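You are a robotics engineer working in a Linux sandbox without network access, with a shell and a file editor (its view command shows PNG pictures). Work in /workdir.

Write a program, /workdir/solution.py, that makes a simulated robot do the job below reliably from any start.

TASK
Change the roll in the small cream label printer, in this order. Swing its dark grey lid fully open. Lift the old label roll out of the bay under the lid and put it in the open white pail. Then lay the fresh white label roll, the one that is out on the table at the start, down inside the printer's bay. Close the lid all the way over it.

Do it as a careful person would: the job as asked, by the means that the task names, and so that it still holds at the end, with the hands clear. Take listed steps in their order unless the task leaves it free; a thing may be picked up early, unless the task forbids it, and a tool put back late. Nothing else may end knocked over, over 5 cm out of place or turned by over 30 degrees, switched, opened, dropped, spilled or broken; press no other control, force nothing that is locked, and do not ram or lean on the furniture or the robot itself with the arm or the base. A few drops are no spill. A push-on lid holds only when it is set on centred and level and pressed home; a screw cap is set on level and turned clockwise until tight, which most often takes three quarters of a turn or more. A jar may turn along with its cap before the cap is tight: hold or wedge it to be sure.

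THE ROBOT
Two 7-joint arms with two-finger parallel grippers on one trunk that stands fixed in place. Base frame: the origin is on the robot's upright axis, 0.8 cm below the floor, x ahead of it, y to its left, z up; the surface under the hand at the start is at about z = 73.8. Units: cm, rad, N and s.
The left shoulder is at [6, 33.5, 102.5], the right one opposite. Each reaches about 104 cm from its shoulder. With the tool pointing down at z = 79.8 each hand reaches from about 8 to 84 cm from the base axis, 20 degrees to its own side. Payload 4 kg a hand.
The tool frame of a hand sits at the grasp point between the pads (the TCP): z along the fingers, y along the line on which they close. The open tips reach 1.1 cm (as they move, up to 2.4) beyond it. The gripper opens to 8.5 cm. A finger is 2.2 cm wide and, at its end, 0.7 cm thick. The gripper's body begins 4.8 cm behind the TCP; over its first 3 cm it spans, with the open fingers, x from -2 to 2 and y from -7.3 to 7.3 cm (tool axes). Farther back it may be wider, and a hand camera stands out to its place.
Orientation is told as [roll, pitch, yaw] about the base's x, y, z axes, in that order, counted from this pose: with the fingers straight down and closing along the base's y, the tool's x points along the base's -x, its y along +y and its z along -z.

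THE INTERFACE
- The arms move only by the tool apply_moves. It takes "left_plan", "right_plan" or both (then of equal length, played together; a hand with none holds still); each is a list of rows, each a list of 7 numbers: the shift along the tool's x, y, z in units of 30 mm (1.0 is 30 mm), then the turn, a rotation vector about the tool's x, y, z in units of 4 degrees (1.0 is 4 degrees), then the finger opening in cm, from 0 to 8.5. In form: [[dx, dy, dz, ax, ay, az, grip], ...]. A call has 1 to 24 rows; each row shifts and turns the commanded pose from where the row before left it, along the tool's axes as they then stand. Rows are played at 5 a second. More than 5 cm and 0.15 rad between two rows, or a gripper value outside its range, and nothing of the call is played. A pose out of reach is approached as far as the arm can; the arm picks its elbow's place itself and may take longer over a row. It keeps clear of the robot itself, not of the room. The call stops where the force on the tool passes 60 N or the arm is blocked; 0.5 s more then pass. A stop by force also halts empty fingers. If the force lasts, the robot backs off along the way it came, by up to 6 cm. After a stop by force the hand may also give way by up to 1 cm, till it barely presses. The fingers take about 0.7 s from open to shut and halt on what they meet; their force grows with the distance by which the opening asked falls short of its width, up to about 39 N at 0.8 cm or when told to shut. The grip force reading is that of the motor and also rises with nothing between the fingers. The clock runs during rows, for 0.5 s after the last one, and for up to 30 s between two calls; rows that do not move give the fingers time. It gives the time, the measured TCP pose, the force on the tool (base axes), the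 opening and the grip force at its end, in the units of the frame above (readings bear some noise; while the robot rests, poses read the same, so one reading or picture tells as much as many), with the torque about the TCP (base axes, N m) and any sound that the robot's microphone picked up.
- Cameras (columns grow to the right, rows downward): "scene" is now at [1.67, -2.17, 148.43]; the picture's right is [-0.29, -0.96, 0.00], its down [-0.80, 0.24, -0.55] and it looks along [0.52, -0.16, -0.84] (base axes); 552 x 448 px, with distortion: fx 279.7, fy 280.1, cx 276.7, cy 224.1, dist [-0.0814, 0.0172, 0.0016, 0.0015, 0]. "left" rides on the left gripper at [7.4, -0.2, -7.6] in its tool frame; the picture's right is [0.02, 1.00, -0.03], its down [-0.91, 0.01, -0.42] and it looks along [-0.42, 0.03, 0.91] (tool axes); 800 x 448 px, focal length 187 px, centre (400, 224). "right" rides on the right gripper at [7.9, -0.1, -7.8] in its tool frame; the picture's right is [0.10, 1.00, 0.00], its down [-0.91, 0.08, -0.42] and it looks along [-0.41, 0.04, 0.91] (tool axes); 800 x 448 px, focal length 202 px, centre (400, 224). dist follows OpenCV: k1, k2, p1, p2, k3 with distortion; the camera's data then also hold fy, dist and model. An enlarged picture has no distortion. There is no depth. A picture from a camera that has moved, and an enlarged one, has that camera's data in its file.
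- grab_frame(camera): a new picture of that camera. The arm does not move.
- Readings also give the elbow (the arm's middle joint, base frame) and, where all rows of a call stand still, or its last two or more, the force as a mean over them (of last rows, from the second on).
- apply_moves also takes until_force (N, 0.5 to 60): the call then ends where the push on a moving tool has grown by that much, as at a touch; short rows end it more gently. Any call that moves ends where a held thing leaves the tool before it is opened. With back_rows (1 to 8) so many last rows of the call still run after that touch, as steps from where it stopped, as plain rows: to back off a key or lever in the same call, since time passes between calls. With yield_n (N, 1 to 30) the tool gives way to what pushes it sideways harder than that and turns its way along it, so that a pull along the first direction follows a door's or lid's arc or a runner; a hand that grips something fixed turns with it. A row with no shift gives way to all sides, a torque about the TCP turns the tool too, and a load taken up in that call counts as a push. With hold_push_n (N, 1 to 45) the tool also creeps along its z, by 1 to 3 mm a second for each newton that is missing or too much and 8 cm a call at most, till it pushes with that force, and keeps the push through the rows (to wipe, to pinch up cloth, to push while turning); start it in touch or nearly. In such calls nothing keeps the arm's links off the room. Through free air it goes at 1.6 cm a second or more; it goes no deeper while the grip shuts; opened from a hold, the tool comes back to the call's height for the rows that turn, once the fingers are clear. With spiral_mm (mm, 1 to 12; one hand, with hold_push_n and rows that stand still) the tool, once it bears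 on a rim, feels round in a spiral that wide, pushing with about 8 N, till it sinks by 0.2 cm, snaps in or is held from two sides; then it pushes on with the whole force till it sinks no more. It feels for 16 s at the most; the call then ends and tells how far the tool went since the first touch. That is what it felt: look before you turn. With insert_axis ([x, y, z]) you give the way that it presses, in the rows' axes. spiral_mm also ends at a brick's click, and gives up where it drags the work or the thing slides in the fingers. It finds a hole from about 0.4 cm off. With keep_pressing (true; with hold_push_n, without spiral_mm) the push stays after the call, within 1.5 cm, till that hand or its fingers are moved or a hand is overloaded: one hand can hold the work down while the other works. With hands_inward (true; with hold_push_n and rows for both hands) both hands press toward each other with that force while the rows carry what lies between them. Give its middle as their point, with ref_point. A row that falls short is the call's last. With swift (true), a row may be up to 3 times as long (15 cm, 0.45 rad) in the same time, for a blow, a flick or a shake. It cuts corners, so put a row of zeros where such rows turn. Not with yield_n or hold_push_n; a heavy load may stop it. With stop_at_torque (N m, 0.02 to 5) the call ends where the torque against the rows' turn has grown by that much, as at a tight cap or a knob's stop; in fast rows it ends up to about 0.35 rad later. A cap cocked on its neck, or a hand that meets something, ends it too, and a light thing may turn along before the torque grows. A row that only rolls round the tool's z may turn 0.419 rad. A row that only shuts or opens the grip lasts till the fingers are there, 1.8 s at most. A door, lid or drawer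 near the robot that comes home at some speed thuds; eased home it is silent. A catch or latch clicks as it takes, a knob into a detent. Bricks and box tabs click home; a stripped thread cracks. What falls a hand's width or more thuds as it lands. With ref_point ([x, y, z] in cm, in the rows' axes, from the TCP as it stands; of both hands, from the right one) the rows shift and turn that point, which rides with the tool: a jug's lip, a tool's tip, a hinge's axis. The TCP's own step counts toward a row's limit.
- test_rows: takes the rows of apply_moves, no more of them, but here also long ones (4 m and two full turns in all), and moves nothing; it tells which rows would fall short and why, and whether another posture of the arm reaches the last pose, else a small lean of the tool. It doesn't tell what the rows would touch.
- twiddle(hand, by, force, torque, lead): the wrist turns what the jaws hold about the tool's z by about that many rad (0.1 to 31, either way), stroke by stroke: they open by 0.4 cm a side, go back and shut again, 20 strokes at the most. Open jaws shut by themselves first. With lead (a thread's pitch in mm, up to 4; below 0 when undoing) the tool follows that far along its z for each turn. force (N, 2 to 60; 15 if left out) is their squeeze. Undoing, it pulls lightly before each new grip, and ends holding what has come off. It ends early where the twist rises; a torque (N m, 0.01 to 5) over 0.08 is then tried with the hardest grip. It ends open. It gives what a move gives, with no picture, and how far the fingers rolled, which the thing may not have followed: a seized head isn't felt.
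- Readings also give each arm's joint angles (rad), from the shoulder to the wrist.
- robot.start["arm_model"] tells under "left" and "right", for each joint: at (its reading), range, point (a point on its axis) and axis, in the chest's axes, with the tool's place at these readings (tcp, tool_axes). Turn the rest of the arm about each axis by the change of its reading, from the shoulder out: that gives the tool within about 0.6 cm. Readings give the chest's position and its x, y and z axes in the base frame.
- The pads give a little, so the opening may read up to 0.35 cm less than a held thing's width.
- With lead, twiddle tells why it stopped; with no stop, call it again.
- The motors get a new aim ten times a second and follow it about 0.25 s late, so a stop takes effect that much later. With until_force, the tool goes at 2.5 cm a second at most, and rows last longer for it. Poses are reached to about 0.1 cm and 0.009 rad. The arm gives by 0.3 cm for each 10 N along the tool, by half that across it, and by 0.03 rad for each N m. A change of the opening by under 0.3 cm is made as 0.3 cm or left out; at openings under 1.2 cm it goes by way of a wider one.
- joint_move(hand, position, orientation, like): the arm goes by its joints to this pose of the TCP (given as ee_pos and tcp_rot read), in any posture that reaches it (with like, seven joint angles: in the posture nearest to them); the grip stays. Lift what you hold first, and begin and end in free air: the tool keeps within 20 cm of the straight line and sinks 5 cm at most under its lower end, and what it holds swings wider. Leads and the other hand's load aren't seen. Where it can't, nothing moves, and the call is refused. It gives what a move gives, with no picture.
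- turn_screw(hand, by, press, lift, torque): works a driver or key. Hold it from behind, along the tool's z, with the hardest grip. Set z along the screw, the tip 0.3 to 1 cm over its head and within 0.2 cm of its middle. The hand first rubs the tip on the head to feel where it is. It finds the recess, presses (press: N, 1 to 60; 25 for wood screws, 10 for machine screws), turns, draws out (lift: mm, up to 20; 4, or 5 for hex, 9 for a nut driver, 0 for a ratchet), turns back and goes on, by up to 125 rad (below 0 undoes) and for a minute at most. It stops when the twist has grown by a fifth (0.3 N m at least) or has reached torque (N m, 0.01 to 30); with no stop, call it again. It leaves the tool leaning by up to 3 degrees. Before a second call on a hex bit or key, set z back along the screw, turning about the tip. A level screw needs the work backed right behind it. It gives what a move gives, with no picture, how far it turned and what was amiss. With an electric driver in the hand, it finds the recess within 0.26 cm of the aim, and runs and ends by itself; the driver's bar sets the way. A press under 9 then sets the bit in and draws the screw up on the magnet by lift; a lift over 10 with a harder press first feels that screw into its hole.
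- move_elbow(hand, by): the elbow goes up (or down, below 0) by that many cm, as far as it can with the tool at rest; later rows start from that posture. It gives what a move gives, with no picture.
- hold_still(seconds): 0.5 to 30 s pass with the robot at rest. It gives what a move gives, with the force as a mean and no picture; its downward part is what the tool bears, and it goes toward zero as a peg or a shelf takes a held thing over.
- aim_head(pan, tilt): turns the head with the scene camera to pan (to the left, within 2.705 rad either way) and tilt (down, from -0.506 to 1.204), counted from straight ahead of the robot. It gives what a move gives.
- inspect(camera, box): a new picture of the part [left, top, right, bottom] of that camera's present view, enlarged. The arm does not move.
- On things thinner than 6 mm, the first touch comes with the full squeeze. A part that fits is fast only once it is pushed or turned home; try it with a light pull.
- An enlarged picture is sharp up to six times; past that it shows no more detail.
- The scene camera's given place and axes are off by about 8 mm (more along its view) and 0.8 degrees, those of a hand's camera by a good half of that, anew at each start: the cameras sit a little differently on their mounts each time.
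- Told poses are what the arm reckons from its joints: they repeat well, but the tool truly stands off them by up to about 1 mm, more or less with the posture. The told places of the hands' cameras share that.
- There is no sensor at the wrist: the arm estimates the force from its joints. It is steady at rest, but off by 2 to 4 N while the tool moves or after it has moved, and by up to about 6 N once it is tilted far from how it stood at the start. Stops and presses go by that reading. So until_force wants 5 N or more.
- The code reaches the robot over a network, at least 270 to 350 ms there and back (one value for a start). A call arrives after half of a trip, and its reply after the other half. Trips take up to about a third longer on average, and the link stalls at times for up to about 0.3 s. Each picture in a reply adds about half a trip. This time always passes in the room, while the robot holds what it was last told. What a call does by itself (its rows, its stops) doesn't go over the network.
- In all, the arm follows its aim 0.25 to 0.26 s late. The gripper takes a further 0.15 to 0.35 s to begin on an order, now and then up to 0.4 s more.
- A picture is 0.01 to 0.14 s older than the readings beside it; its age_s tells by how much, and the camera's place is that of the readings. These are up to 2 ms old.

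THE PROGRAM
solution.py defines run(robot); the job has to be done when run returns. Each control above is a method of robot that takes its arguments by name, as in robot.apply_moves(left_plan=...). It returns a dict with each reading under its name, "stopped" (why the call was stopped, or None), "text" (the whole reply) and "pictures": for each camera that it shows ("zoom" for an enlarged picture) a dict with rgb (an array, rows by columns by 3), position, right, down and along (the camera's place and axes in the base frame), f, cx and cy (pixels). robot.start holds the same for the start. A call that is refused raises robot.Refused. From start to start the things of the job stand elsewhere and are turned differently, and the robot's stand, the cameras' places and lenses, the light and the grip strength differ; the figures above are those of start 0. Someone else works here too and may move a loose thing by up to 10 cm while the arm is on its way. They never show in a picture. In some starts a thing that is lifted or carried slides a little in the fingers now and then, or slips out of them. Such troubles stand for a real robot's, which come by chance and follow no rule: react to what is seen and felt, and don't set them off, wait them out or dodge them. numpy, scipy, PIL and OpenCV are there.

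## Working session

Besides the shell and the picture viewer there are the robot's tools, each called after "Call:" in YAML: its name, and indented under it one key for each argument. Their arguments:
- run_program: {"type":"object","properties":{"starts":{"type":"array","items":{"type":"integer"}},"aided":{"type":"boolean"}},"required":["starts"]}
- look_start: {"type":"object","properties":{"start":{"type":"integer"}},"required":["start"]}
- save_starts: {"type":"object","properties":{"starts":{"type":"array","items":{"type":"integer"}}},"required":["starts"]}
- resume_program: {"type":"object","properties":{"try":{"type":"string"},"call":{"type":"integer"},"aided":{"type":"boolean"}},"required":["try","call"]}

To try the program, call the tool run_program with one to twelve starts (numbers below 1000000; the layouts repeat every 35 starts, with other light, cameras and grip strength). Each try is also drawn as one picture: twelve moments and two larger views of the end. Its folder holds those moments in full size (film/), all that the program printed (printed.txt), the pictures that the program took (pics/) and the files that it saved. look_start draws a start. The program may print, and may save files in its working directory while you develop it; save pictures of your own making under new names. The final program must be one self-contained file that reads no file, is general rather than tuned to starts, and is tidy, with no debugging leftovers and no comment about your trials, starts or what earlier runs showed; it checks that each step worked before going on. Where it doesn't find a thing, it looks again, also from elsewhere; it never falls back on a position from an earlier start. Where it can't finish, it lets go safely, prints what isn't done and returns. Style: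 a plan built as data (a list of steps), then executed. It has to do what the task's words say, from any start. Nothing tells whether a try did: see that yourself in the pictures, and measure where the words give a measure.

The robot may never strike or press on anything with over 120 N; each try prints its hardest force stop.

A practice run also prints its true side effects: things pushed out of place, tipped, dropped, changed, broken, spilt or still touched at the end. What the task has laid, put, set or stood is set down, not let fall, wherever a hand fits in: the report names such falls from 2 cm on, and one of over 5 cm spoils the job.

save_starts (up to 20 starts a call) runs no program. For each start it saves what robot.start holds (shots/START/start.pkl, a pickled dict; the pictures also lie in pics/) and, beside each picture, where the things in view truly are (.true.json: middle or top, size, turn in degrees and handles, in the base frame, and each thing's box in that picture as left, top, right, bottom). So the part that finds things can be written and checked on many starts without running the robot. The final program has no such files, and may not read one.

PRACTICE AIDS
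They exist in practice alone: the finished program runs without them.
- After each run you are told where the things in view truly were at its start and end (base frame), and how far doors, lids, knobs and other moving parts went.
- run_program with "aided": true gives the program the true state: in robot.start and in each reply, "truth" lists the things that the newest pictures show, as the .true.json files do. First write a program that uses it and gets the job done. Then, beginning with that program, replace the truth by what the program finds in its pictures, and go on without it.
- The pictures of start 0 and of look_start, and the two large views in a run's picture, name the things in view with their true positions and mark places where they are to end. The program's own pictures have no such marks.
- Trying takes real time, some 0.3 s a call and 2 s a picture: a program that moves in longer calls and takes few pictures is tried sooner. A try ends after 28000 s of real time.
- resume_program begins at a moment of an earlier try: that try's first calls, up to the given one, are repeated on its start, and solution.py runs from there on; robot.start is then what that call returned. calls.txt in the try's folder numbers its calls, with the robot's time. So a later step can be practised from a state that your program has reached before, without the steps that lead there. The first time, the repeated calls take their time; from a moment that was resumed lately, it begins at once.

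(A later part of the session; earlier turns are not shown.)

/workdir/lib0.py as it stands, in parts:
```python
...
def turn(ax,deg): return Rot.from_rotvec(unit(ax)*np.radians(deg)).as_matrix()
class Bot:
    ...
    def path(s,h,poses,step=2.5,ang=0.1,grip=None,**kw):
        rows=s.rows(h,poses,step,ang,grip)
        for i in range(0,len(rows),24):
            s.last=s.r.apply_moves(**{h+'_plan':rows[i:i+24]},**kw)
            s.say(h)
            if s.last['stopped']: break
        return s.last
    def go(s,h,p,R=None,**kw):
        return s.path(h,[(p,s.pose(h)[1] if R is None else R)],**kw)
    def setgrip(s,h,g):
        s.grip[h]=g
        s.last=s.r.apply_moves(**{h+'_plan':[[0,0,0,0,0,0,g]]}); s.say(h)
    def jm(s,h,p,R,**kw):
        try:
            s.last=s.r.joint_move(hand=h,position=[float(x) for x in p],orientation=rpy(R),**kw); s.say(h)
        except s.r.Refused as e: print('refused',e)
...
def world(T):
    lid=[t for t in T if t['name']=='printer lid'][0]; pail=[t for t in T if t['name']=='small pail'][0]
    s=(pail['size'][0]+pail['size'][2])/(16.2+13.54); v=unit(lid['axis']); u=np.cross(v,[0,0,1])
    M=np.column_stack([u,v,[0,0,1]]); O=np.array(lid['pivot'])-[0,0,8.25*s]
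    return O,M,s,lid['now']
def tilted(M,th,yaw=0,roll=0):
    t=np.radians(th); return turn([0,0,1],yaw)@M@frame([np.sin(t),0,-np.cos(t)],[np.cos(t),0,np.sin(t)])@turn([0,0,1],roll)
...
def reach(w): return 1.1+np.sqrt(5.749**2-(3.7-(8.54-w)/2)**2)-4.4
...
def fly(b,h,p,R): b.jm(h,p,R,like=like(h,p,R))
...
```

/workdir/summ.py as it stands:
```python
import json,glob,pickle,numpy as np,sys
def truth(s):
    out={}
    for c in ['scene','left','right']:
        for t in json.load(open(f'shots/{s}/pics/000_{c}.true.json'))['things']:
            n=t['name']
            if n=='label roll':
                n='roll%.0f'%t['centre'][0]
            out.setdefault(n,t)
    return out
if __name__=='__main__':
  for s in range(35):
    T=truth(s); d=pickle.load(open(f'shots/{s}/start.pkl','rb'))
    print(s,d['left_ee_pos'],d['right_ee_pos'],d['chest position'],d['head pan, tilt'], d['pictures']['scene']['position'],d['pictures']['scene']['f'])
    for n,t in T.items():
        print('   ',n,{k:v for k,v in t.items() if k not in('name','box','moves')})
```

View /workdir/tmp/m.png

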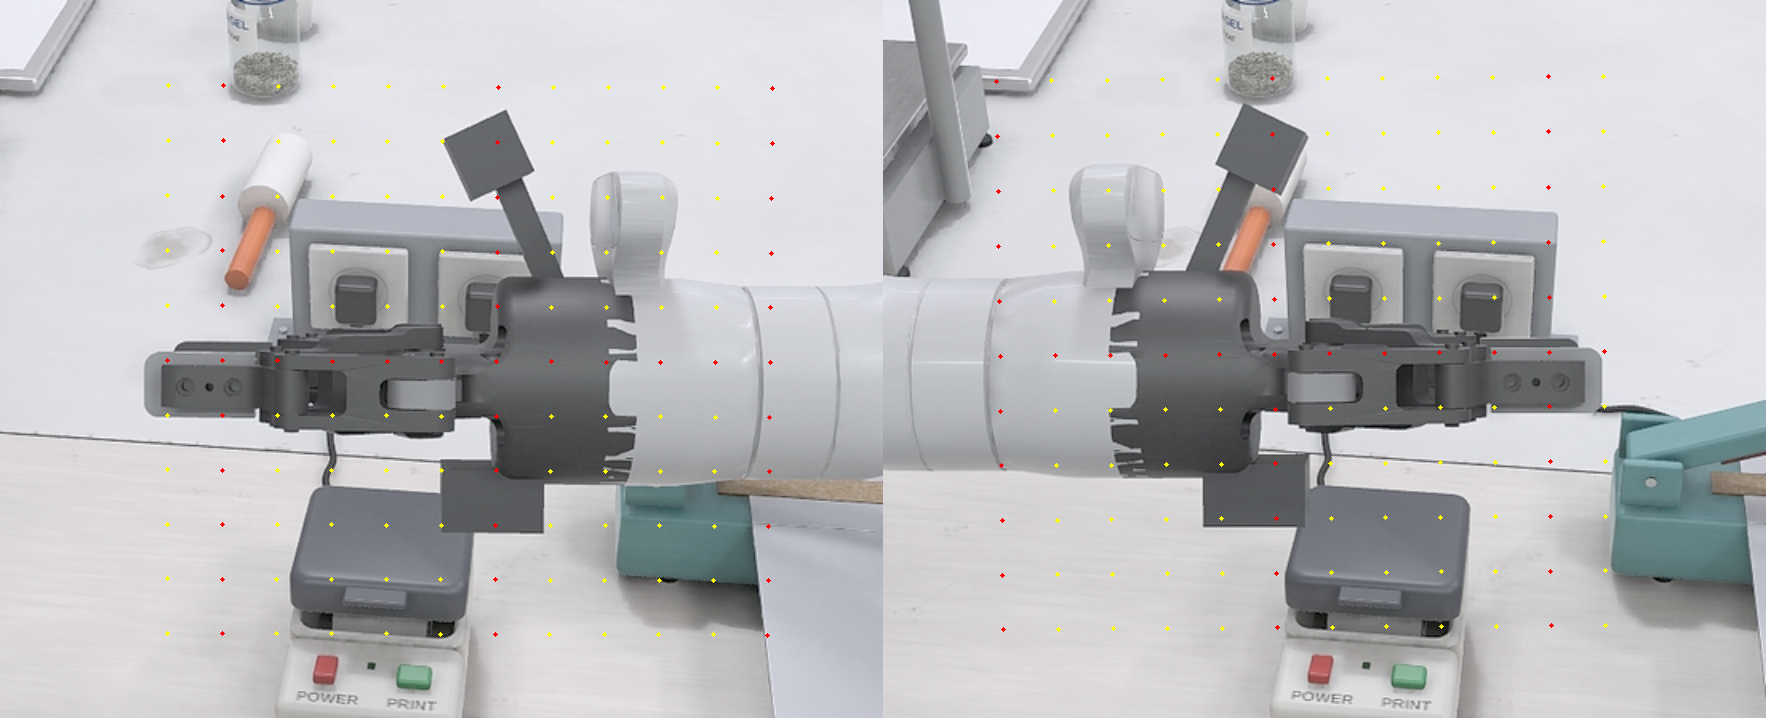

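```bash
cd /workdir; cat > body.py <<'E'
def run(robot):
    b=Bot(robot); T0=robot.start['truth']
    O,M,s,a=world(T0); P=lambda *x:O+s*M@np.array(x,float)
    I=np.eye(3); UP=I[2]; Bot.say=lambda s,h:None
    fly(b,'left',[52,52,115.],tilted(I,10)); h='right'
    def state(n):
        L=b.last; T=robot.grab_frame(camera=h)['truth']
        print(n,round(L[h+'_ee_pos'][2],2),L[h+'_ft_force'],bool(L['stopped']),[(np.round(t['pivot']-P(0,0,8.25),1).tolist(),t['now']) for t in T if t['name']=='printer lid'],[round(t['centre'][2]-P(0,0,8.35)[2],1).item() for t in T if t['name']=='print key'],*[l[:70] for l in L['text'].split('\n') if not l.startswith(('t:','left','right','chest','head','stopped'))])
    def pinch(al,th,side,off=0):
        R=tilted(M,th); L=M@turn([0,1,0],al)
        X=P(0,0,8.25)+L@np.array([-11.3*s-0.75-off,0,2.03*s])
        return X-R@np.array([side*0.7,0,reach(3.8*s)-0.4]),R
    R=tilted(M,20); p=P(-9.5,0,11)-R[:,2]*2.4+.38*UP; fly(b,h,p+12*UP,R); b.go(h,p+4.5*UP,R,grip=0); print('press',round(p[2],2),s)
    for f in (10,16,24):
        b.go(h,p-UP*1.2,R,until_force=f,step=.25); state(f)
    b.go(h,p+5*UP,R); state('up')
    p,R=pinch(0,30,1); b.go(h,p+[0,0,4]-1.5*M[:,0],R,grip=4*s+1.2); b.go(h,p,R,step=.5); b.setgrip(h,4*s-.8); state('pinch')
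    for al in (2,4,8,16):
        b.go(h,*pinch(al,30,1),step=.2); state(al)
    b.setgrip(h,4*s+1.2)
E
cat lib0.py body.py > solution.py
```

```text
(no output)
```

Call:
run_program:
  starts: [19,1,12,24,34]
  aided: true

```text
start 19: the program ran to its end; ended at 51 s after 24 calls; force stops 0; side effects: the hand isn't clear of printer lid; picture: runs/009_start19/film.png
truly, at the start (base frame, cm): printer lid middle [80.0, 0.2, 81.7], turned to 7.2 degrees (shut 0.0, open 105.0); label roll middle [79.2, 0.2, 76.2], turned -5.0 degrees; small pail middle [44.6, -31.4, 77.9], turned 165.0 degrees; label roll middle [53.0, 12.6, 74.5], turned -140.0 degrees
truly, at the end (base frame, cm): printer lid middle [80.5, 0.1, 82.7], turned to 18.4 degrees (shut 0.0, open 105.0); label roll middle [79.2, 0.2, 76.3], turned -5.0 degrees; small pail middle [44.6, -31.4, 77.9], turned 165.0 degrees; label roll middle [53.0, 12.6, 74.5], turned -140.0 degrees; printer switch middle [71.7, 3.6, 79.4], turned to -12.0 degrees (shut -12.0, open 12.0); print key middle [71.2, -1.6, 79.4], slid to -0.0 (shut 0.0, open 0.3); label printer middle [74.8, 0.6, 75.4], turned -95.0 degrees; label printer cord middle [98.6, 1.9, 72.3]; bag sealer plug middle [111.0, -7.5, 78.6], turned -95.0 degrees; label printer plug middle [112.0, 2.7, 78.6], turned -95.0 degrees; bag sealer cord middle [103.0, -21.1, 72.3]; bag sealer middle [73.8, -38.6, 76.5], turned -95.0 degrees; sealer arm middle [88.4, -40.7, 89.6], turned to -22.0 degrees (shut -22.0, open 0.0)
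truly, parts that move: printer lid turns from 0 (shut) to 105 (open) degrees: 7.2 at the start, 2.1 to 18.4 on the way, 18.4 at the end; printer switch turns from -12 (shut) to 12 (open) degrees: -12 at the start, -12 to -12 on the way, -12 at the end; print key slides from 0 (shut) to 3 (open) mm: -0 at the start, -0 to -0 on the way, -0 at the end; sealer arm turns from -22 (shut) to 0 (open) degrees: -22 at the start, -22 to -22 on the way, -22 at the end
press 84.52 0.9381304640215199
10 84.86 [0.4, -1.9, 1.2] True [([0.0, 0.0, 0.0], 2.6)] [0.0]
16 84.88 [0.0, -2.1, 1.8] True [([0.0, 0.0, 0.0], 2.5)] [0.0]
24 84.76 [-6.7, -5.5, 17.9] False [([0.0, 0.0, 0.0], 2.1)] [0.0]
up 87.83 [-0.2, -1.7, 0.4] False [([0.0, 0.0, 0.0], 2.6)] [0.0]
pinch 82.58 [-0.2, -1.3, -2.4] False [([0.0, 0.0, 0.0], 2.6)] [0.0]
2 82.79 [0.1, -2.8, -4.2] False [([0.0, 0.0, 0.0], 3.9)] [0.0]
4 83.29 [-1.3, -5.1, -4.1] False [([0.0, 0.0, 0.0], 6.4)] [0.0]
8 84.09 [1.9, -4.4, -4.0] False [([0.0, 0.0, 0.0], 10.7)] [0.0]
16 85.49 [1.8, -4.2, -4.5] False [([0.0, 0.0, 0.0], 18.3)] [0.0]

start 1: the program ran to its end; ended at 81 s after 61 calls; force stops 0; side effects: none; picture: runs/009_start1/film.png
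truly, at the start (base frame, cm): printer lid middle [80.8, -6.4, 92.7], turned to 7.9 degrees (shut 0.0, open 105.0); label roll middle [79.9, -6.3, 86.3], turned -7.0 degrees; small pail middle [35.4, -34.6, 88.3], turned -108.0 degrees; label roll middle [60.9, 18.3, 84.4], turned 145.0 degrees; printer switch middle [71.5, -2.3, 90.0], turned to -12.0 degrees (shut -12.0, open 12.0)
truly, at the end (base frame, cm): printer lid middle [80.8, -6.4, 92.7], turned to 7.9 degrees (shut 0.0, open 105.0); label roll middle [79.9, -6.3, 86.3], turned -7.0 degrees; small pail middle [35.4, -34.6, 88.3], turned -108.0 degrees; label roll middle [60.9, 18.3, 84.4], turned 145.0 degrees; print key middle [70.7, -8.2, 90.0], slid to -0.0 (shut 0.0, open 0.3); printer switch middle [71.5, -2.3, 90.0], turned to -12.0 degrees (shut -12.0, open 12.0); label printer middle [74.9, -5.7, 85.4], turned -97.0 degrees
truly, parts that move: printer lid turns from 0 (shut) to 105 (open) degrees: 7.9 at the start, 7.9 to 7.9 on the way, 7.9 at the end; printer switch turns from -12 (shut) to 12 (open) degrees: -12 at the start, -12 to -12 on the way, -12 at the end; print key slides from 0 (shut) to 3 (open) mm: -0 at the start, -0 to -0 on the way, -0 at the end
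refused it found no way there; nothing moved
press 95.47 1.0659045057162073
10 107.06 [0.0, 0.2, 0.3] False [([0.0, 0.0, 0.0], 7.9)] [-0.0]
16 105.93 [-1.6, 0.4, 0.6] False [([0.0, 0.0, 0.0], 7.9)] [-0.0]
24 105.14 [-0.4, -0.6, 0.0] False [([0.0, 0.0, 0.0], 7.9)] [-0.0]
up 105.0 [-0.4, -0.2, -0.2] False [([0.0, 0.0, 0.0], 7.9)] [-0.0]
pinch 104.65 [0.1, 0.4, -0.2] False [([0.0, 0.0, 0.0], 7.9)] [-0.0]
2 103.56 [-0.5, 0.5, -0.2] False [([0.0, 0.0, 0.0], 7.9)] [-0.0]
4 102.58 [0.1, -0.5, -0.2] False [([0.0, 0.0, 0.0], 7.9)] [-0.0]
8 101.71 [0.2, 0.9, 1.1] False [([0.0, 0.0, 0.0], 7.9)] [-0.0]
16 101.14 [0.1, 0.2, 0.2] False [([0.0, 0.0, 0.0], 7.9)] [-0.0]

start 12: the program ran to its end; ended at 49 s after 24 calls; force stops 0; side effects: the hand isn't clear of printer lid; picture: runs/009_start12/film.png
truly, at the start (base frame, cm): printer lid middle [79.4, 4.1, 80.1], turned to 9.7 degrees (shut 0.0, open 105.0); label roll middle [78.5, 4.1, 74.4], turned -1.0 degrees; small pail middle [40.9, -39.4, 76.1], turned -31.0 degrees; label roll middle [42.8, 30.4, 72.7], turned 20.0 degrees; printer switch middle [70.8, 6.9, 77.6], turned to -12.0 degrees (shut -12.0, open 12.0); print key middle [70.7, 1.7, 77.6], slid to -0.0 (shut 0.0, open 0.3)
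truly, at the end (base frame, cm): printer lid middle [79.8, 4.0, 80.7], turned to 16.7 degrees (shut 0.0, open 105.0); label roll middle [78.5, 4.0, 74.4], turned -2.0 degrees; small pail middle [40.9, -39.4, 76.1], turned -31.0 degrees; label roll middle [42.8, 30.4, 72.7], turned 20.0 degrees; print key middle [70.7, 1.6, 77.6], slid to -0.0 (shut 0.0, open 0.3); printer switch middle [70.9, 6.8, 77.6], turned to -12.0 degrees (shut -12.0, open 12.0); label printer middle [74.1, 4.1, 73.6], turned -92.0 degrees; label printer cord middle [97.7, 7.1, 70.5]; bag sealer plug middle [110.6, -1.2, 76.8], turned -91.0 degrees; label printer plug middle [110.9, 9.0, 76.8], turned -91.0 degrees; bag sealer cord middle [103.7, -15.3, 70.5]; bag sealer middle [76.0, -34.8, 74.7], turned -91.0 degrees; sealer arm middle [90.6, -35.8, 87.7], turned to -22.0 degrees (shut -22.0, open 0.0)
truly, parts that move: printer lid turns from 0 (shut) to 105 (open) degrees: 9.7 at the start, -0 to 16.7 on the way, 16.7 at the end; printer switch turns from -12 (shut) to 12 (open) degrees: -12 at the start, -12 to -12 on the way, -12 at the end; print key slides from 0 (shut) to 3 (open) mm: -0 at the start, -0 to -0 on the way, -0 at the end; sealer arm turns from -22 (shut) to 0 (open) degrees: -22 at the start, -22 to -22 on the way, -22 at the end
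press 82.7 0.9314055144586416
10 82.55 [-2.4, 0.4, 0.7] True [([0.0, 0.0, 0.0], -0.0)] [0.0] heard: click
16 82.51 [-8.5, -2.8, 12.3] False [([0.0, 0.0, 0.0], -0.0)] [0.0]
24 82.49 [-14.6, -4.1, 22.0] False [([0.0, 0.0, 0.0], -0.0)] [0.0]
up 85.62 [-1.1, 0.1, 0.8] False [([0.0, 0.0, 0.0], -0.0)] [0.0]
pinch 80.65 [0.4, 1.3, 0.9] False [([0.0, 0.0, 0.0], -0.0)] [0.0]
2 80.88 [-1.4, 2.5, -5.6] False [([0.0, -0.1, 0.0], 1.1)] [0.0]
4 81.57 [-2.7, 0.9, -4.4] False [([0.0, 0.0, 0.0], 5.2)] [0.0]
8 82.26 [-1.3, 1.8, -4.4] False [([0.0, -0.1, 0.0], 8.5)] [0.0]
16 83.77 [-0.8, 1.2, -7.3] False [([0.0, -0.1, 0.0], 16.6)] [0.0]

start 24: the program ran to its end; ended at 54 s after 24 calls; force stops 0; side effects: none; picture: runs/009_start24/film.png
truly, at the start (base frame, cm): printer lid middle [73.3, 1.1, 81.9], turned to 6.7 degrees (shut 0.0, open 105.0); label roll middle [72.5, 1.1, 76.3], turned -4.0 degrees; small pail middle [36.3, -15.8, 78.1], turned -135.0 degrees; label roll middle [40.4, 18.8, 74.5], turned -132.0 degrees; print key middle [64.4, -1.0, 79.6], slid to -0.0 (shut 0.0, open 0.3); printer switch middle [64.8, 4.3, 79.6], turned to -12.0 degrees (shut -12.0, open 12.0); label printer middle [68.0, 1.4, 75.4], turned -94.0 degrees
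truly, at the end (base frame, cm): printer lid middle [73.5, 1.1, 81.3], turned to -0.0 degrees (shut 0.0, open 105.0); label roll middle [73.3, 0.9, 76.3], turned -3.0 degrees; small pail middle [36.3, -15.8, 78.1], turned -135.0 degrees; label roll middle [40.4, 18.8, 74.5], turned -132.0 degrees; print key middle [64.9, -0.8, 79.6], slid to -0.0 (shut 0.0, open 0.3); printer switch middle [65.4, 4.5, 79.6], turned to -12.0 degrees (shut -12.0, open 12.0); label printer middle [68.5, 1.5, 75.4], turned -95.0 degrees; label printer cord middle [92.5, 3.5, 72.3]; bag sealer plug middle [105.3, -5.8, 78.7], turned -94.0 degrees; label printer plug middle [106.0, 4.7, 78.7], turned -94.0 degrees; bag sealer cord middle [97.5, -20.0, 72.2]; bag sealer middle [68.2, -38.7, 76.6], turned -94.0 degrees
truly, parts that move: printer lid turns from 0 (shut) to 105 (open) degrees: 6.7 at the start, 0 to 6.7 on the way, -0 at the end; print key slides from 0 (shut) to 3 (open) mm: -0 at the start, -0 to -0 on the way, -0 at the end; printer switch turns from -12 (shut) to 12 (open) degrees: -12 at the start, -12 to -12 on the way, -12 at the end; sealer arm turns from -22 (shut) to 0 (open) degrees: -22 at the start, -22 to -22 on the way, -22 at the end
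press 84.78 0.9616677874915939
10 85.03 [-1.1, -0.3, 2.5] True [([0.0, 0.0, 0.0], 2.4)] [0.0]
16 85.02 [-1.7, -0.6, 3.9] True [([0.0, 0.0, 0.0], 2.4)] [0.0]
24 84.59 [-10.1, -4.9, 17.4] False [([0.0, 0.0, 0.0], 0.0)] [0.0] heard: click
up 88.6 [-1.7, -0.5, -1.3] False [([0.0, 0.0, 0.0], -0.0)] [0.0]
pinch 82.7 [-1.2, -4.4, 1.2] False [([0.0, 0.0, 0.0], 0.0)] [0.0]
2 82.72 [0.6, -0.5, -8.7] False [([0.0, 0.0, 0.0], 0.1)] [0.0]
4 83.23 [-0.7, 0.3, -15.4] False [([0.2, 0.1, 0.3], 0.1)] [0.5]
8 85.05 [-1.4, -0.2, -14.1] False [([0.5, 0.1, 2.6], 0.1)] [2.3]
16 85.87 [-1.6, 0.6, -14.6] False [([1.0, 0.0, 3.2], 0.1)] [3.1]

start 34: the program ran to its end; ended at 73 s after 58 calls; force stops 0; side effects: none; picture: runs/009_start34/film.png
truly, at the start (base frame, cm): printer lid middle [75.3, 6.4, 92.4], turned to 9.9 degrees (shut 0.0, open 105.0); label roll middle [74.3, 6.4, 85.9], turned -1.0 degrees; small pail middle [35.4, -37.3, 87.9], turned 63.0 degrees; label roll middle [41.4, 30.8, 83.9], turned -54.0 degrees; print key middle [65.4, 3.5, 89.5], slid to -0.0 (shut 0.0, open 0.3); printer switch middle [65.5, 9.5, 89.5], turned to -12.0 degrees (shut -12.0, open 12.0)
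truly, at the end (base frame, cm): printer lid middle [75.3, 6.4, 92.4], turned to 9.9 degrees (shut 0.0, open 105.0); label roll middle [74.3, 6.4, 85.9], turned -1.0 degrees; small pail middle [35.4, -37.3, 87.9], turned 63.0 degrees; label roll middle [41.4, 30.8, 83.9], turned -54.0 degrees; print key middle [65.4, 3.5, 89.5], slid to -0.0 (shut 0.0, open 0.3); printer switch middle [65.5, 9.5, 89.5], turned to -12.0 degrees (shut -12.0, open 12.0); label printer middle [69.3, 6.5, 84.9], turned -91.0 degrees
truly, parts that move: printer lid turns from 0 (shut) to 105 (open) degrees: 9.9 at the start, 9.9 to 9.9 on the way, 9.9 at the end; print key slides from 0 (shut) to 3 (open) mm: -0 at the start, -0 to -0 on the way, -0 at the end; printer switch turns from -12 (shut) to 12 (open) degrees: -12 at the start, -12 to -12 on the way, -12 at the end
refused it found no way there; nothing moved
press 94.97 1.0659045057162073
10 109.5 [0.0, 0.0, -0.5] False [([0.0, 0.0, 0.0], 9.9)] [-0.0]
16 108.24 [0.7, -0.9, -0.3] False [([0.0, 0.0, 0.0], 9.9)] [-0.0]
24 107.06 [2.3, 0.8, 0.2] False [([0.0, 0.0, 0.0], 9.9)] [-0.0]
up 106.93 [1.8, -0.6, 0.0] False [([0.0, 0.0, 0.0], 9.9)] [-0.0]
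pinch 106.52 [1.8, -0.2, 0.0] False [([0.0, 0.0, 0.0], 9.9)] [-0.0]
2 105.24 [1.2, 0.1, -0.5] False [([0.0, 0.0, 0.0], 9.9)] [-0.0]
4 104.09 [2.5, -0.5, -0.3] False [([0.0, 0.0, 0.0], 9.9)] [-0.0]
8 103.2 [0.9, -1.3, 0.0] False [([0.0, 0.0, 0.0], 9.9)] [-0.0]
16 102.87 [1.5, -0.8, -0.8] False [([0.0, 0.0, 0.0], 9.9)] [-0.0]
```

```bash
cd /workdir; mkdir -p src; cat > src/a_see.py <<'E'
"""Change the roll in the label printer.

Things are found by fitting outline models to the pictures. The printer, seen
from several sides, also gives the table's height, the size of the things and
the errors of the camera mounts. The job itself is the list PLAN at the end.
Lengths are in cm, forces in N and angles in degrees, unless said otherwise.
"""
from collections import namedtuple
from itertools import product

import cv2
import numpy as np
from scipy.ndimage import map_coordinates, maximum_filter
from scipy.optimize import least_squares
from scipy.spatial.transform import Rotation

AHEAD, LEFT, UP = np.eye(3)


class Mishap(Exception):
    """An attempt at a step went wrong; the step may be tried again."""


def turn(axis, angle):
    return Rotation.from_rotvec(axis * np.radians(angle)).as_matrix()


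def norm(vectors):
    return np.linalg.norm(vectors, axis=-1)


def bearing(vector):
    return np.degrees(np.arctan2(vector[1], vector[0]))


def wrap(angle, period=360):
    return (angle + period / 2) % period - period / 2


def grid(half, step):
    """Level shifts that cover a square."""
    ticks = np.linspace(-half, half, 2 * round(half / step) + 1)
    return np.array(list(product(ticks, ticks, [0])))


# ------------------------------------------------------------------ shapes

# A convex piece of a thing. edge: "dark" if it is darker than what surrounds
# it, "any" for any contrast, None if its outline isn't used. A hinged piece
# follows the thing's pitch, a solid one hides what lies behind it, and a flat
# one shows only from the side that it faces.
Part = namedtuple("Part", "points edge hinged solid faces", defaults=(False, False, None))


def block(low, high, corner=0.0, top=0.0):
    """Points on a box whose upright and top edges are rounded."""
    middle, half = np.add(high, low)[:2] / 2, np.subtract(high, low)[:2] / 2
    points = []
    for quarter, signs in enumerate([(1, 1), (-1, 1), (-1, -1), (1, -1)]):
        centre = middle + signs * (half - corner)
        for angle in np.radians(90 * quarter + np.linspace(0, 90, 5)):
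            out = np.array([np.cos(angle), np.sin(angle)])
            points.append([*(centre + corner * out), low[2]])
            for rise in np.radians([0, 30, 60, 90]):
                points.append([*(centre + (corner - top + top * np.cos(rise)) * out),
                               high[2] - top + top * np.sin(rise)])
    return np.array(points)


def ring(radius, height):
    angles = np.linspace(0, 2 * np.pi, 48, endpoint=False)
    return np.c_[radius * np.cos(angles), radius * np.sin(angles), np.full(48, height)]


# Proportions at scale 1. The printer's origin is the middle of its hinge, with
# x toward its back. A roll's origin is its middle, the pail's is its foot.
HINGE_HEIGHT, DECK, LID_FRONT, LID_TOP = 8.25, -0.2, -11.31, 2.5
TAB_WIDTH, TAB_HEIGHT, LID_OPEN = 4.0, 2.03, 105
SWITCH, KEY = np.array([-14.63, 2.79, 0.13]), np.array([-14.7, -2.79, 0.15])
CRADLE = np.array([-6.41, 0, -3.33])
ROLL_RADIUS, ROLL_WIDTH, CORE_RADIUS = 3.58, 6.17, 1.41
PAIL_RADIUS, PAIL_HEIGHT, PAIL_FLOOR = 8.05, 13.5, 0.7

PRINTER = {
    "lid": Part(block([LID_FRONT, -5.69, 0.15], [-0.09, 5.69, LID_TOP], 1.27, 0.5), "dark", True, True),
    "tab": Part(block([-12.55, -1.9, 1.78], [-11.2, 1.9, 2.27], 0.15, 0.1), "any", True, True),
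    "switch": Part(block([-1.09, -0.68, -0.34], [1.09, 0.68, 0.34], 0.25, 0.2) @ turn(LEFT, -12) + SWITCH, "dark"),
    "key": Part(block([-0.77, -1.07, -0.31], [0.77, 1.07, 0.31], 0.3, 0.25) + KEY, "dark"),
    "lamp": Part(block([-14.07, -0.24, -0.18], [-13.59, 0.24, -0.13]), "dark"),
    "slot": Part(block([-17.85, -3.48, -4.3], [-17.82, 3.48, -3.9]), "dark", faces=-AHEAD),
    "tray": Part(block([-22.08, -1.98, -5.18], [-17.82, 1.98, -4.94]), "dark"),
    "front": Part(block([-17.8, -5.7, -8], [-11, 5.7, DECK - 0.1]), None, solid=True),
    "back wall": Part(block([-1, -5.7, -8], [-0.4, 5.7, DECK]), None, solid=True),
    "left wall": Part(block([-11, 5, -8], [-1, 5.7, DECK]), None, solid=True),
    "right wall": Part(block([-11, -5.7, -8], [-1, -5, DECK]), None, solid=True),
}
ROLL = {
    "paper": Part(np.vstack([ring(ROLL_RADIUS, ROLL_WIDTH / 2), ring(ROLL_RADIUS, -ROLL_WIDTH / 2)]), "any", True),
    **{(name, side): Part(ring(radius, side * ROLL_WIDTH / 2), edge, True, faces=side * UP)
       for name, radius, edge in [("face", ROLL_RADIUS, "any"), ("core", CORE_RADIUS, "dark")]
       for side in (1, -1)},
}
PAIL = {
    "wall": Part(np.vstack([ring(PAIL_RADIUS, PAIL_HEIGHT), ring(PAIL_RADIUS - 0.1, 0.2)]), "any"),
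    "rim": Part(ring(PAIL_RADIUS - 0.05, PAIL_HEIGHT), "any"),
}


class Box(namedtuple("Box", "origin axes low high")):
    """A box that reaches from low to high along its own axes."""

    def hides(self, points, eye):
        start = (points - self.origin) @ self.axes
        way = (eye - points) @ self.axes + 1e-9
        cuts = (self.low - start) / way, (self.high - start) / way
        enter, leave = np.minimum(*cuts).max(1), np.maximum(*cuts).min(1)
        return (enter < leave) & (leave > 0) & (enter < 1)

    def distance(self, points):
        local = (points - self.origin) @ self.axes
        return norm(local - np.clip(local, self.low, self.high))


class Thing(namedtuple("Thing", "parts place yaw scale pitch", defaults=(0.0,))):
    """A shape in the room. pitch is the lid's opening, or 90 for a lying roll."""

    def axes(self, hinged=False):
        return turn(UP, self.yaw) @ turn(LEFT, self.pitch * hinged)

    def at(self, local, hinged=False):
        return self.place + self.scale * np.asarray(local) @ self.axes(hinged).T

    def local(self, point):
        return (point - self.place) @ self.axes() / self.scale

    def changed(self, by):
        """The thing with its x, y, z, yaw, scale and pitch changed by so much."""
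        return Thing(self.parts, self.place + by[:3], self.yaw + by[3], self.scale + by[4], self.pitch + by[5])

    def boxes(self):
        return {name: Box(self.place, self.axes(part.hinged),
                          self.scale * part.points.min(0), self.scale * part.points.max(0))
                for name, part in self.parts.items() if part.solid}


# ------------------------------------------------------------------ pictures

class Outline(namedtuple("Outline", "local hinged dark normals")):
    """Points on a thing's visible edges, with their outward normals in the picture."""

    def points(self, thing):
        return np.where(self.hinged[:, None], thing.at(self.local, True), thing.at(self.local))


class View:
    """A picture, its camera, and the boxes that may stand in the way of things."""

    def __init__(self, picture, camera, mount_errors, screens=()):
        self.camera, self.mount_errors, self.screens = camera, mount_errors, list(screens)
        self.position = np.array(picture["position"])
        self.axes = np.column_stack([picture[name] for name in ("right", "down", "along")])
        self.focal = np.array([picture["f"], picture.get("fy", picture["f"])], np.float32)
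        self.centre = np.array([picture["cx"], picture["cy"]], np.float32)
        self.rgb = np.asarray(picture["rgb"], np.uint8)
        self.size = np.array(self.rgb.shape[1::-1])
        if picture.get("dist") is not None:
            lens = np.vstack([np.c_[np.diag(self.focal), self.centre], UP])
            self.rgb = cv2.undistort(self.rgb, lens, np.array(picture["dist"], float))
        shade = (self.rgb.min(2) + self.rgb.mean(2)).astype(np.float32) / 2
        down, right = np.gradient(cv2.GaussianBlur(shade, (0, 0), 1.0))
        self.slope = right + 1j * down
        self.grain = max(0.35, 1.8 * float(np.median(abs(self.slope))))
        self.edges = self.slope / np.hypot(abs(self.slope), self.grain)

    def frame(self, error=None):
        """The camera's true place and axes, given the error of its mount."""
        error = self.mount_errors[self.camera] if error is None else error
        return self.position + self.axes @ error[:3], self.axes @ turn(error[3:], 1)

    def project(self, points, error=None):
        eye, axes = self.frame(error)
        seen = (points - eye) @ axes
        return seen[..., :2] / np.maximum(seen[..., 2:], 1) * self.focal + self.centre

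    def point_at(self, pixel, height):
        eye, axes = self.frame()
        ray = axes @ np.append((pixel - self.centre) / self.focal, 1)
        return eye + ray * (height - eye[2]) / ray[2]

    def pixels_per_cm(self, point):
        return self.focal[0] / max((point - self.position) @ self.axes[:, 2], 5)

    def holds(self, pixels):
        return ((pixels > 3) & (pixels < self.size - 4)).all(-1)

    def outline(self, thing, spacing=0.25):
        eye, solids, pieces = self.frame()[0], thing.boxes(), []
        for name, part in thing.parts.items():
            points = thing.at(part.points, part.hinged)
            sight = eye - points.mean(0)
            averted = part.faces is not None and thing.axes(part.hinged) @ part.faces @ sight < 0.15 * norm(sight)
            if part.edge is None or averted:
                continue
            pixels = self.project(points)
            hull = cv2.convexHull(pixels.astype(np.float32), returnPoints=False)[:, 0]
            hull = np.append(hull, hull[0])
            run = np.append(0, np.cumsum(norm(np.diff(points[hull], axis=0))))
            marks = np.arange(spacing / 2, run[-1], spacing)
            local = np.column_stack([np.interp(marks, run, column) for column in part.points[hull].T])
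            sides = (np.diff(pixels[hull], axis=0) @ [1, 1j])[np.searchsorted(run, marks) - 1]
            points = thing.at(local, part.hinged)
            shown = self.holds(self.project(points))
            for box in self.screens + [box for other, box in solids.items() if other != name]:
                shown &= ~box.hides(points, eye)
            count = shown.sum()
            pieces.append((local[shown], np.full(count, part.hinged), np.full(count, part.edge == "dark"),
                           -1j * np.exp(1j * np.angle(sides[shown]))))
        return Outline(*map(np.concatenate, zip(*pieces)))

    def supports(self, thing, shifts, slop, spacing=0.25):
        """For each shift of the thing: the share of its outline that has an edge within slop."""
        outline = self.outline(thing, spacing)
        if len(outline.local) * spacing < 12:
            return np.zeros(len(shifts))
        eye, axes = self.frame()
        seen = np.float32((outline.points(thing) - eye) @ axes).T[:, None] + np.float32(shifts @ axes).T[..., None]
        columns, rows = seen[:2] / np.maximum(seen[2], 1) * self.focal[:, None, None] + self.centre[:, None, None]
        normals, best = np.complex64(outline.normals), 0
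        spread = max(slop * self.pixels_per_cm(thing.place) - 0.8, 0)
        for offset in np.linspace(-spread, spread, int(spread + 1.7)).tolist():
            edge = self.edges[np.clip(rows + offset * normals.imag + 0.5, 0, self.size[1] - 1).astype(np.int32),
                              np.clip(columns + offset * normals.real + 0.5, 0, self.size[0] - 1).astype(np.int32)]
            agreement = (edge * normals.conj()).real
            best = np.maximum(best, np.where(outline.dark, agreement, abs(agreement)))
        return np.square(np.square(best)).mean(1)

    def support(self, thing):
        return self.supports(thing, np.zeros((1, 3)), 0.12)[0]

    def best_match(self, guesses, half, step):
        """The best support among the guesses and their level shifts, and the thing so placed."""
        shifts, found = grid(half, step), []
        for guess in guesses:
            supports = self.supports(guess, shifts, 0.6 * step, spacing=1.5 * step)
            found.append((supports.max(), guess._replace(place=guess.place + shifts[supports.argmax()])))
        return max(found, key=lambda pair: pair[0])

    def nearest_edges(self, thing, reach, shift):
        """The outline, the edge pixel within reach of each of its points, and its weight."""
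        outline = self.outline(thing)
        span = max(2.5, reach * self.pixels_per_cm(thing.place))
        offsets = np.arange(-span, span, 0.25)
        normals = outline.normals[:, None]
        probes = ((self.project(outline.points(thing)) + shift) @ [1, 1j])[:, None] + offsets * normals
        slope = (map_coordinates(self.slope, [probes.imag, probes.real], order=2, prefilter=False) * normals.conj()).real
        slope = np.where(outline.dark[:, None], np.maximum(slope, 0), abs(slope))
        chosen = np.arange(len(slope)), (slope * np.exp(-0.5 * (offsets / span) ** 2)).argmax(1)
        return outline, probes[chosen], slope[chosen] / np.hypot(slope[chosen], 2 * self.grain)

    def colour_spots(self, channel, radius):
        """Round spots in which one colour channel stands out: (strength, pixel) of each."""
        logs = np.log(cv2.GaussianBlur(self.rgb.astype(np.float32), (0, 0), 0.7) + 12)
        logs -= np.median(logs[logs.sum(2) >= np.median(logs.sum(2))], axis=0)
        excess = np.maximum(logs[..., channel] - np.delete(logs, channel, 2).max(2), 0)
        spots = cv2.GaussianBlur(excess, (0, 0), 0.6 * radius) - cv2.GaussianBlur(excess, (0, 0), 1.8 * radius)
        rows, columns = np.nonzero((spots == maximum_filter(spots, int(2 * radius) + 3)) & (spots > 0.03))
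        return [(spots[row, column], np.array([column, row])) for row, column in zip(rows, columns)]

    def key_pairs(self, near):
        """Pixels of red and green spots that are spaced like the switch and the key, best first."""
        radius, pairs = 0.9 * self.pixels_per_cm(near), []
        for (redness, red), (greenness, green) in product(self.colour_spots(0, radius), self.colour_spots(1, radius)):
            if norm(red - green) < 15 * radius:
                gap = norm(self.point_at(red, near[2]) - self.point_at(green, near[2]))
                if 0.7 < gap / norm(SWITCH - KEY) < 1.4:
                    pairs.append((redness * greenness, np.array([red, green])))
        return [pair for _, pair in sorted(pairs, key=lambda entry: -entry[0])]


MOUNT_SLACK = {"scene": [0.7, 0.7, 1.2, 0.8, 0.8, 0.8],
               "left": [0.4, 0.4, 0.7, 0.45, 0.45, 0.45],
               "right": [0.4, 0.4, 0.7, 0.45, 0.45, 0.45]}
POSE_SLACK = 0.04


def fit(thing, views, slack, reaches=(0.5, 0.3, 0.15, 0.1), shifts=None, calibrate=False):
    """Draw a thing's outline onto the edges in the views.

    slack tells how far its x, y, z, yaw, scale and pitch may be off, and shifts
    how far it seems off in each view, in pixels. With calibrate, the errors of
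    the camera mounts are fitted along with it.
    """
    errors = views[0].mount_errors
    values = np.zeros(6 + (18 + 3 * len(views)) * calibrate)

    def mounts(values):
        return {camera: part * MOUNT_SLACK[camera] for camera, part in zip(MOUNT_SLACK, values[6:24].reshape(-1, 6))}

    def misfits(values, matches, reach):
        moved, found = thing.changed(values[:6] * slack), [values]
        for index, (view, (outline, pixels, weights)) in enumerate(zip(views, matches)):
            error = None
            if calibrate:
                error = mounts(values)[view.camera]
                error[:3] += POSE_SLACK * values[24:].reshape(-1, 3)[index]
            gaps = ((view.project(outline.points(moved), error) @ [1, 1j] - pixels) * outline.normals.conj()).real
            gaps /= view.pixels_per_cm(thing.place) * 0.4 * reach
            found.append(weights * np.sign(gaps) * np.sqrt(np.log1p(gaps ** 2)) * 5 * reach)
        return np.concatenate(found)

    for reach in reaches:
        moved = thing.changed(values[:6] * slack)
        matches = [view.nearest_edges(moved, reach, shift) for view, shift in zip(views, shifts or [0] * len(views))]
        values, shifts = least_squares(misfits, values, args=(matches, reach), max_nfev=12).x, None
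        errors.update(mounts(values))
    return thing.changed(values[:6] * slack)


def with_lid_seen(printer, view):
    """The printer with the lid angle that suits the view best."""
    guesses = [printer._replace(pitch=angle) for angle in np.arange(0, LID_OPEN + 1, 2.5)]
    return view.best_match(guesses, 0, 0.4)[1]


def printer_at_keys(view, pair, scale):
    """A printer of this scale whose switch and key show at this pair of pixels."""
    eye = view.frame()[0]
    switch, key = (view.point_at(pixel, eye[2] - 1) - eye for pixel in pair)
    middle = eye + (switch + key) / 2 * scale * norm(SWITCH - KEY) / norm(switch - key)
    printer = Thing(PRINTER, middle, wrap(bearing(switch - key) - bearing(SWITCH - KEY)), scale)
    return printer._replace(place=printer.at(-(SWITCH + KEY) / 2))
E
cat > tmp/t1.py <<'E'
import sys,pickle,time; sys.path[:0]=['.','src']
from a_see import *
from summ import truth
from lib0 import world
np.set_printoptions(precision=2,suppress=True,linewidth=200)
for st in range(35):
    d=pickle.load(open(f'shots/{st}/start.pkl','rb')); T=truth(st); O,M,s,a=world(list(T.values()))
    E={c:np.zeros(6) for c in MOUNT_SLACK}; v=View(d['pictures']['scene'],'scene',E)
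    prs=v.key_pairs(np.array([65,0,84.])); out=[len(prs)]
    tp=Thing(PRINTER,O+UP*8.25*s,bearing(M[:,0]),s,a)
    out.append(norm(prs[0]-v.project(tp.at([SWITCH,KEY]))).round(0) if prs else None)
    t0=time.time()
    for parts,z,poses,tr in((PAIL,0,[(0,0)],np.array(T['small pail']['centre'])),(ROLL,3.08*s,[(0,0)]+[(y,90) for y in range(0,180,15)]*(st%5==0),np.array([t for t in T.values() if t['name']=='label roll' and t['tilt']<9][0]['centre']))):
        F=[]
        for x,y in product(range(20,91,10),range(-70,71,10)):
            p=np.array([x,y,O[2]+z])
            if v.holds(v.project(p)): F.append(v.best_match([Thing(parts,p,yw,s,pt) for yw,pt in poses],5,.5))
        F.sort(key=lambda f:-f[0]); good=[f[0] for f in F if norm((f[1].place-tr)[:2])<4]; bad=[f[0] for f in F if norm((f[1].place-tr)[:2])>=4]
        out.append(np.array([good[0] if good else 0,bad[0]]))
    print(st,*out,round(v.grain,2),round(time.time()-t0,1))
E
python3 tmp/t1.py
```

```text
0 150 [2. 2.] [0.56 0.54] [0.65 0.59] 2.16 3.1
1 115 [2. 2.] [0.66 0.46] [0.67 0.54] 2.1 0.6
2 1 [6. 6.] [0.7  0.52] [0.7  0.55] 1.64 0.6
3 11 [6. 6.] [0.69 0.46] [0.76 0.56] 1.68 0.6
4 53 [7. 6.] [0.74 0.43] [0.78 0.56] 1.66 0.6
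5 1 [6. 6.] [0.72 0.57] [0.64 0.63] 1.57 2.8
6 4 [2. 3.] [0.59 0.5 ] [0.7  0.58] 1.79 0.6
7 12 [5. 5.] [0.64 0.53] [0.73 0.6 ] 1.57 0.6
8 9 [2. 1.] [0.65 0.47] [0.69 0.56] 1.85 0.6
9 52 [2. 3.] [0.65 0.54] [0.77 0.52] 1.41 0.6
10 104 [3. 2.] [0.71 0.42] [0.58 0.6 ] 2.18 3.1
11 26 [2. 2.] [0.68 0.48] [0.71 0.57] 1.96 0.6
12 9 [1. 0.] [0.6  0.45] [0.7  0.58] 1.73 0.5
13 53 [1. 1.] [0.72 0.45] [0.76 0.57] 1.6 0.6
14 5 [6. 5.] [0.77 0.44] [0.71 0.53] 1.71 0.6
15 4 [2. 2.] [0.6  0.51] [0.62 0.61] 2.24 2.9
16 6 [6. 6.] [0.67 0.56] [0.62 0.59] 1.63 0.6
17 1 [4. 5.] [0.61 0.48] [0.73 0.55] 1.65 0.6
18 4 [2. 2.] [0.69 0.44] [0.65 0.56] 1.34 0.6
19 56 [2. 2.] [0.7  0.42] [0.61 0.54] 2.05 0.5
20 31 [6. 6.] [0.7  0.45] [0.79 0.58] 1.45 2.7
21 82 [4. 4.] [0.75 0.46] [0.63 0.56] 1.86 0.6
22 3 [2. 2.] [0.53 0.5 ] [0.65 0.57] 2.14 0.6
23 13 [2. 2.] [0.59 0.45] [0.74 0.58] 1.69 0.6
24 7 [2. 2.] [0.63 0.44] [0.72 0.53] 2.3 0.6
25 14 [7. 6.] [0.7  0.47] [0.7  0.67] 1.82 2.7
26 18 [5. 4.] [0.67 0.5 ] [0.74 0.57] 1.81 0.6
27 3 [2. 2.] [0.58 0.54] [0.8  0.57] 1.6 0.6
28 53 [1. 1.] [0.58 0.49] [0.69 0.6 ] 1.92 0.6
29 1 [4. 5.] [0.64 0.51] [0.7  0.57] 1.56 0.6
30 13 [3. 3.] [0.68 0.5 ] [0.72 0.72] 1.72 3.1
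31 5 [2. 3.] [0.63 0.47] [0.7  0.58] 1.77 0.6
32 168 [2. 2.] [0.7  0.48] [0.73 0.53] 1.9 0.6
33 12 [4. 3.] [0.56 0.49] [0.64 0.56] 2.15 0.5
34 69 [5. 6.] [0.7  0.47] [0.66 0.6 ] 2.07 0.5
```

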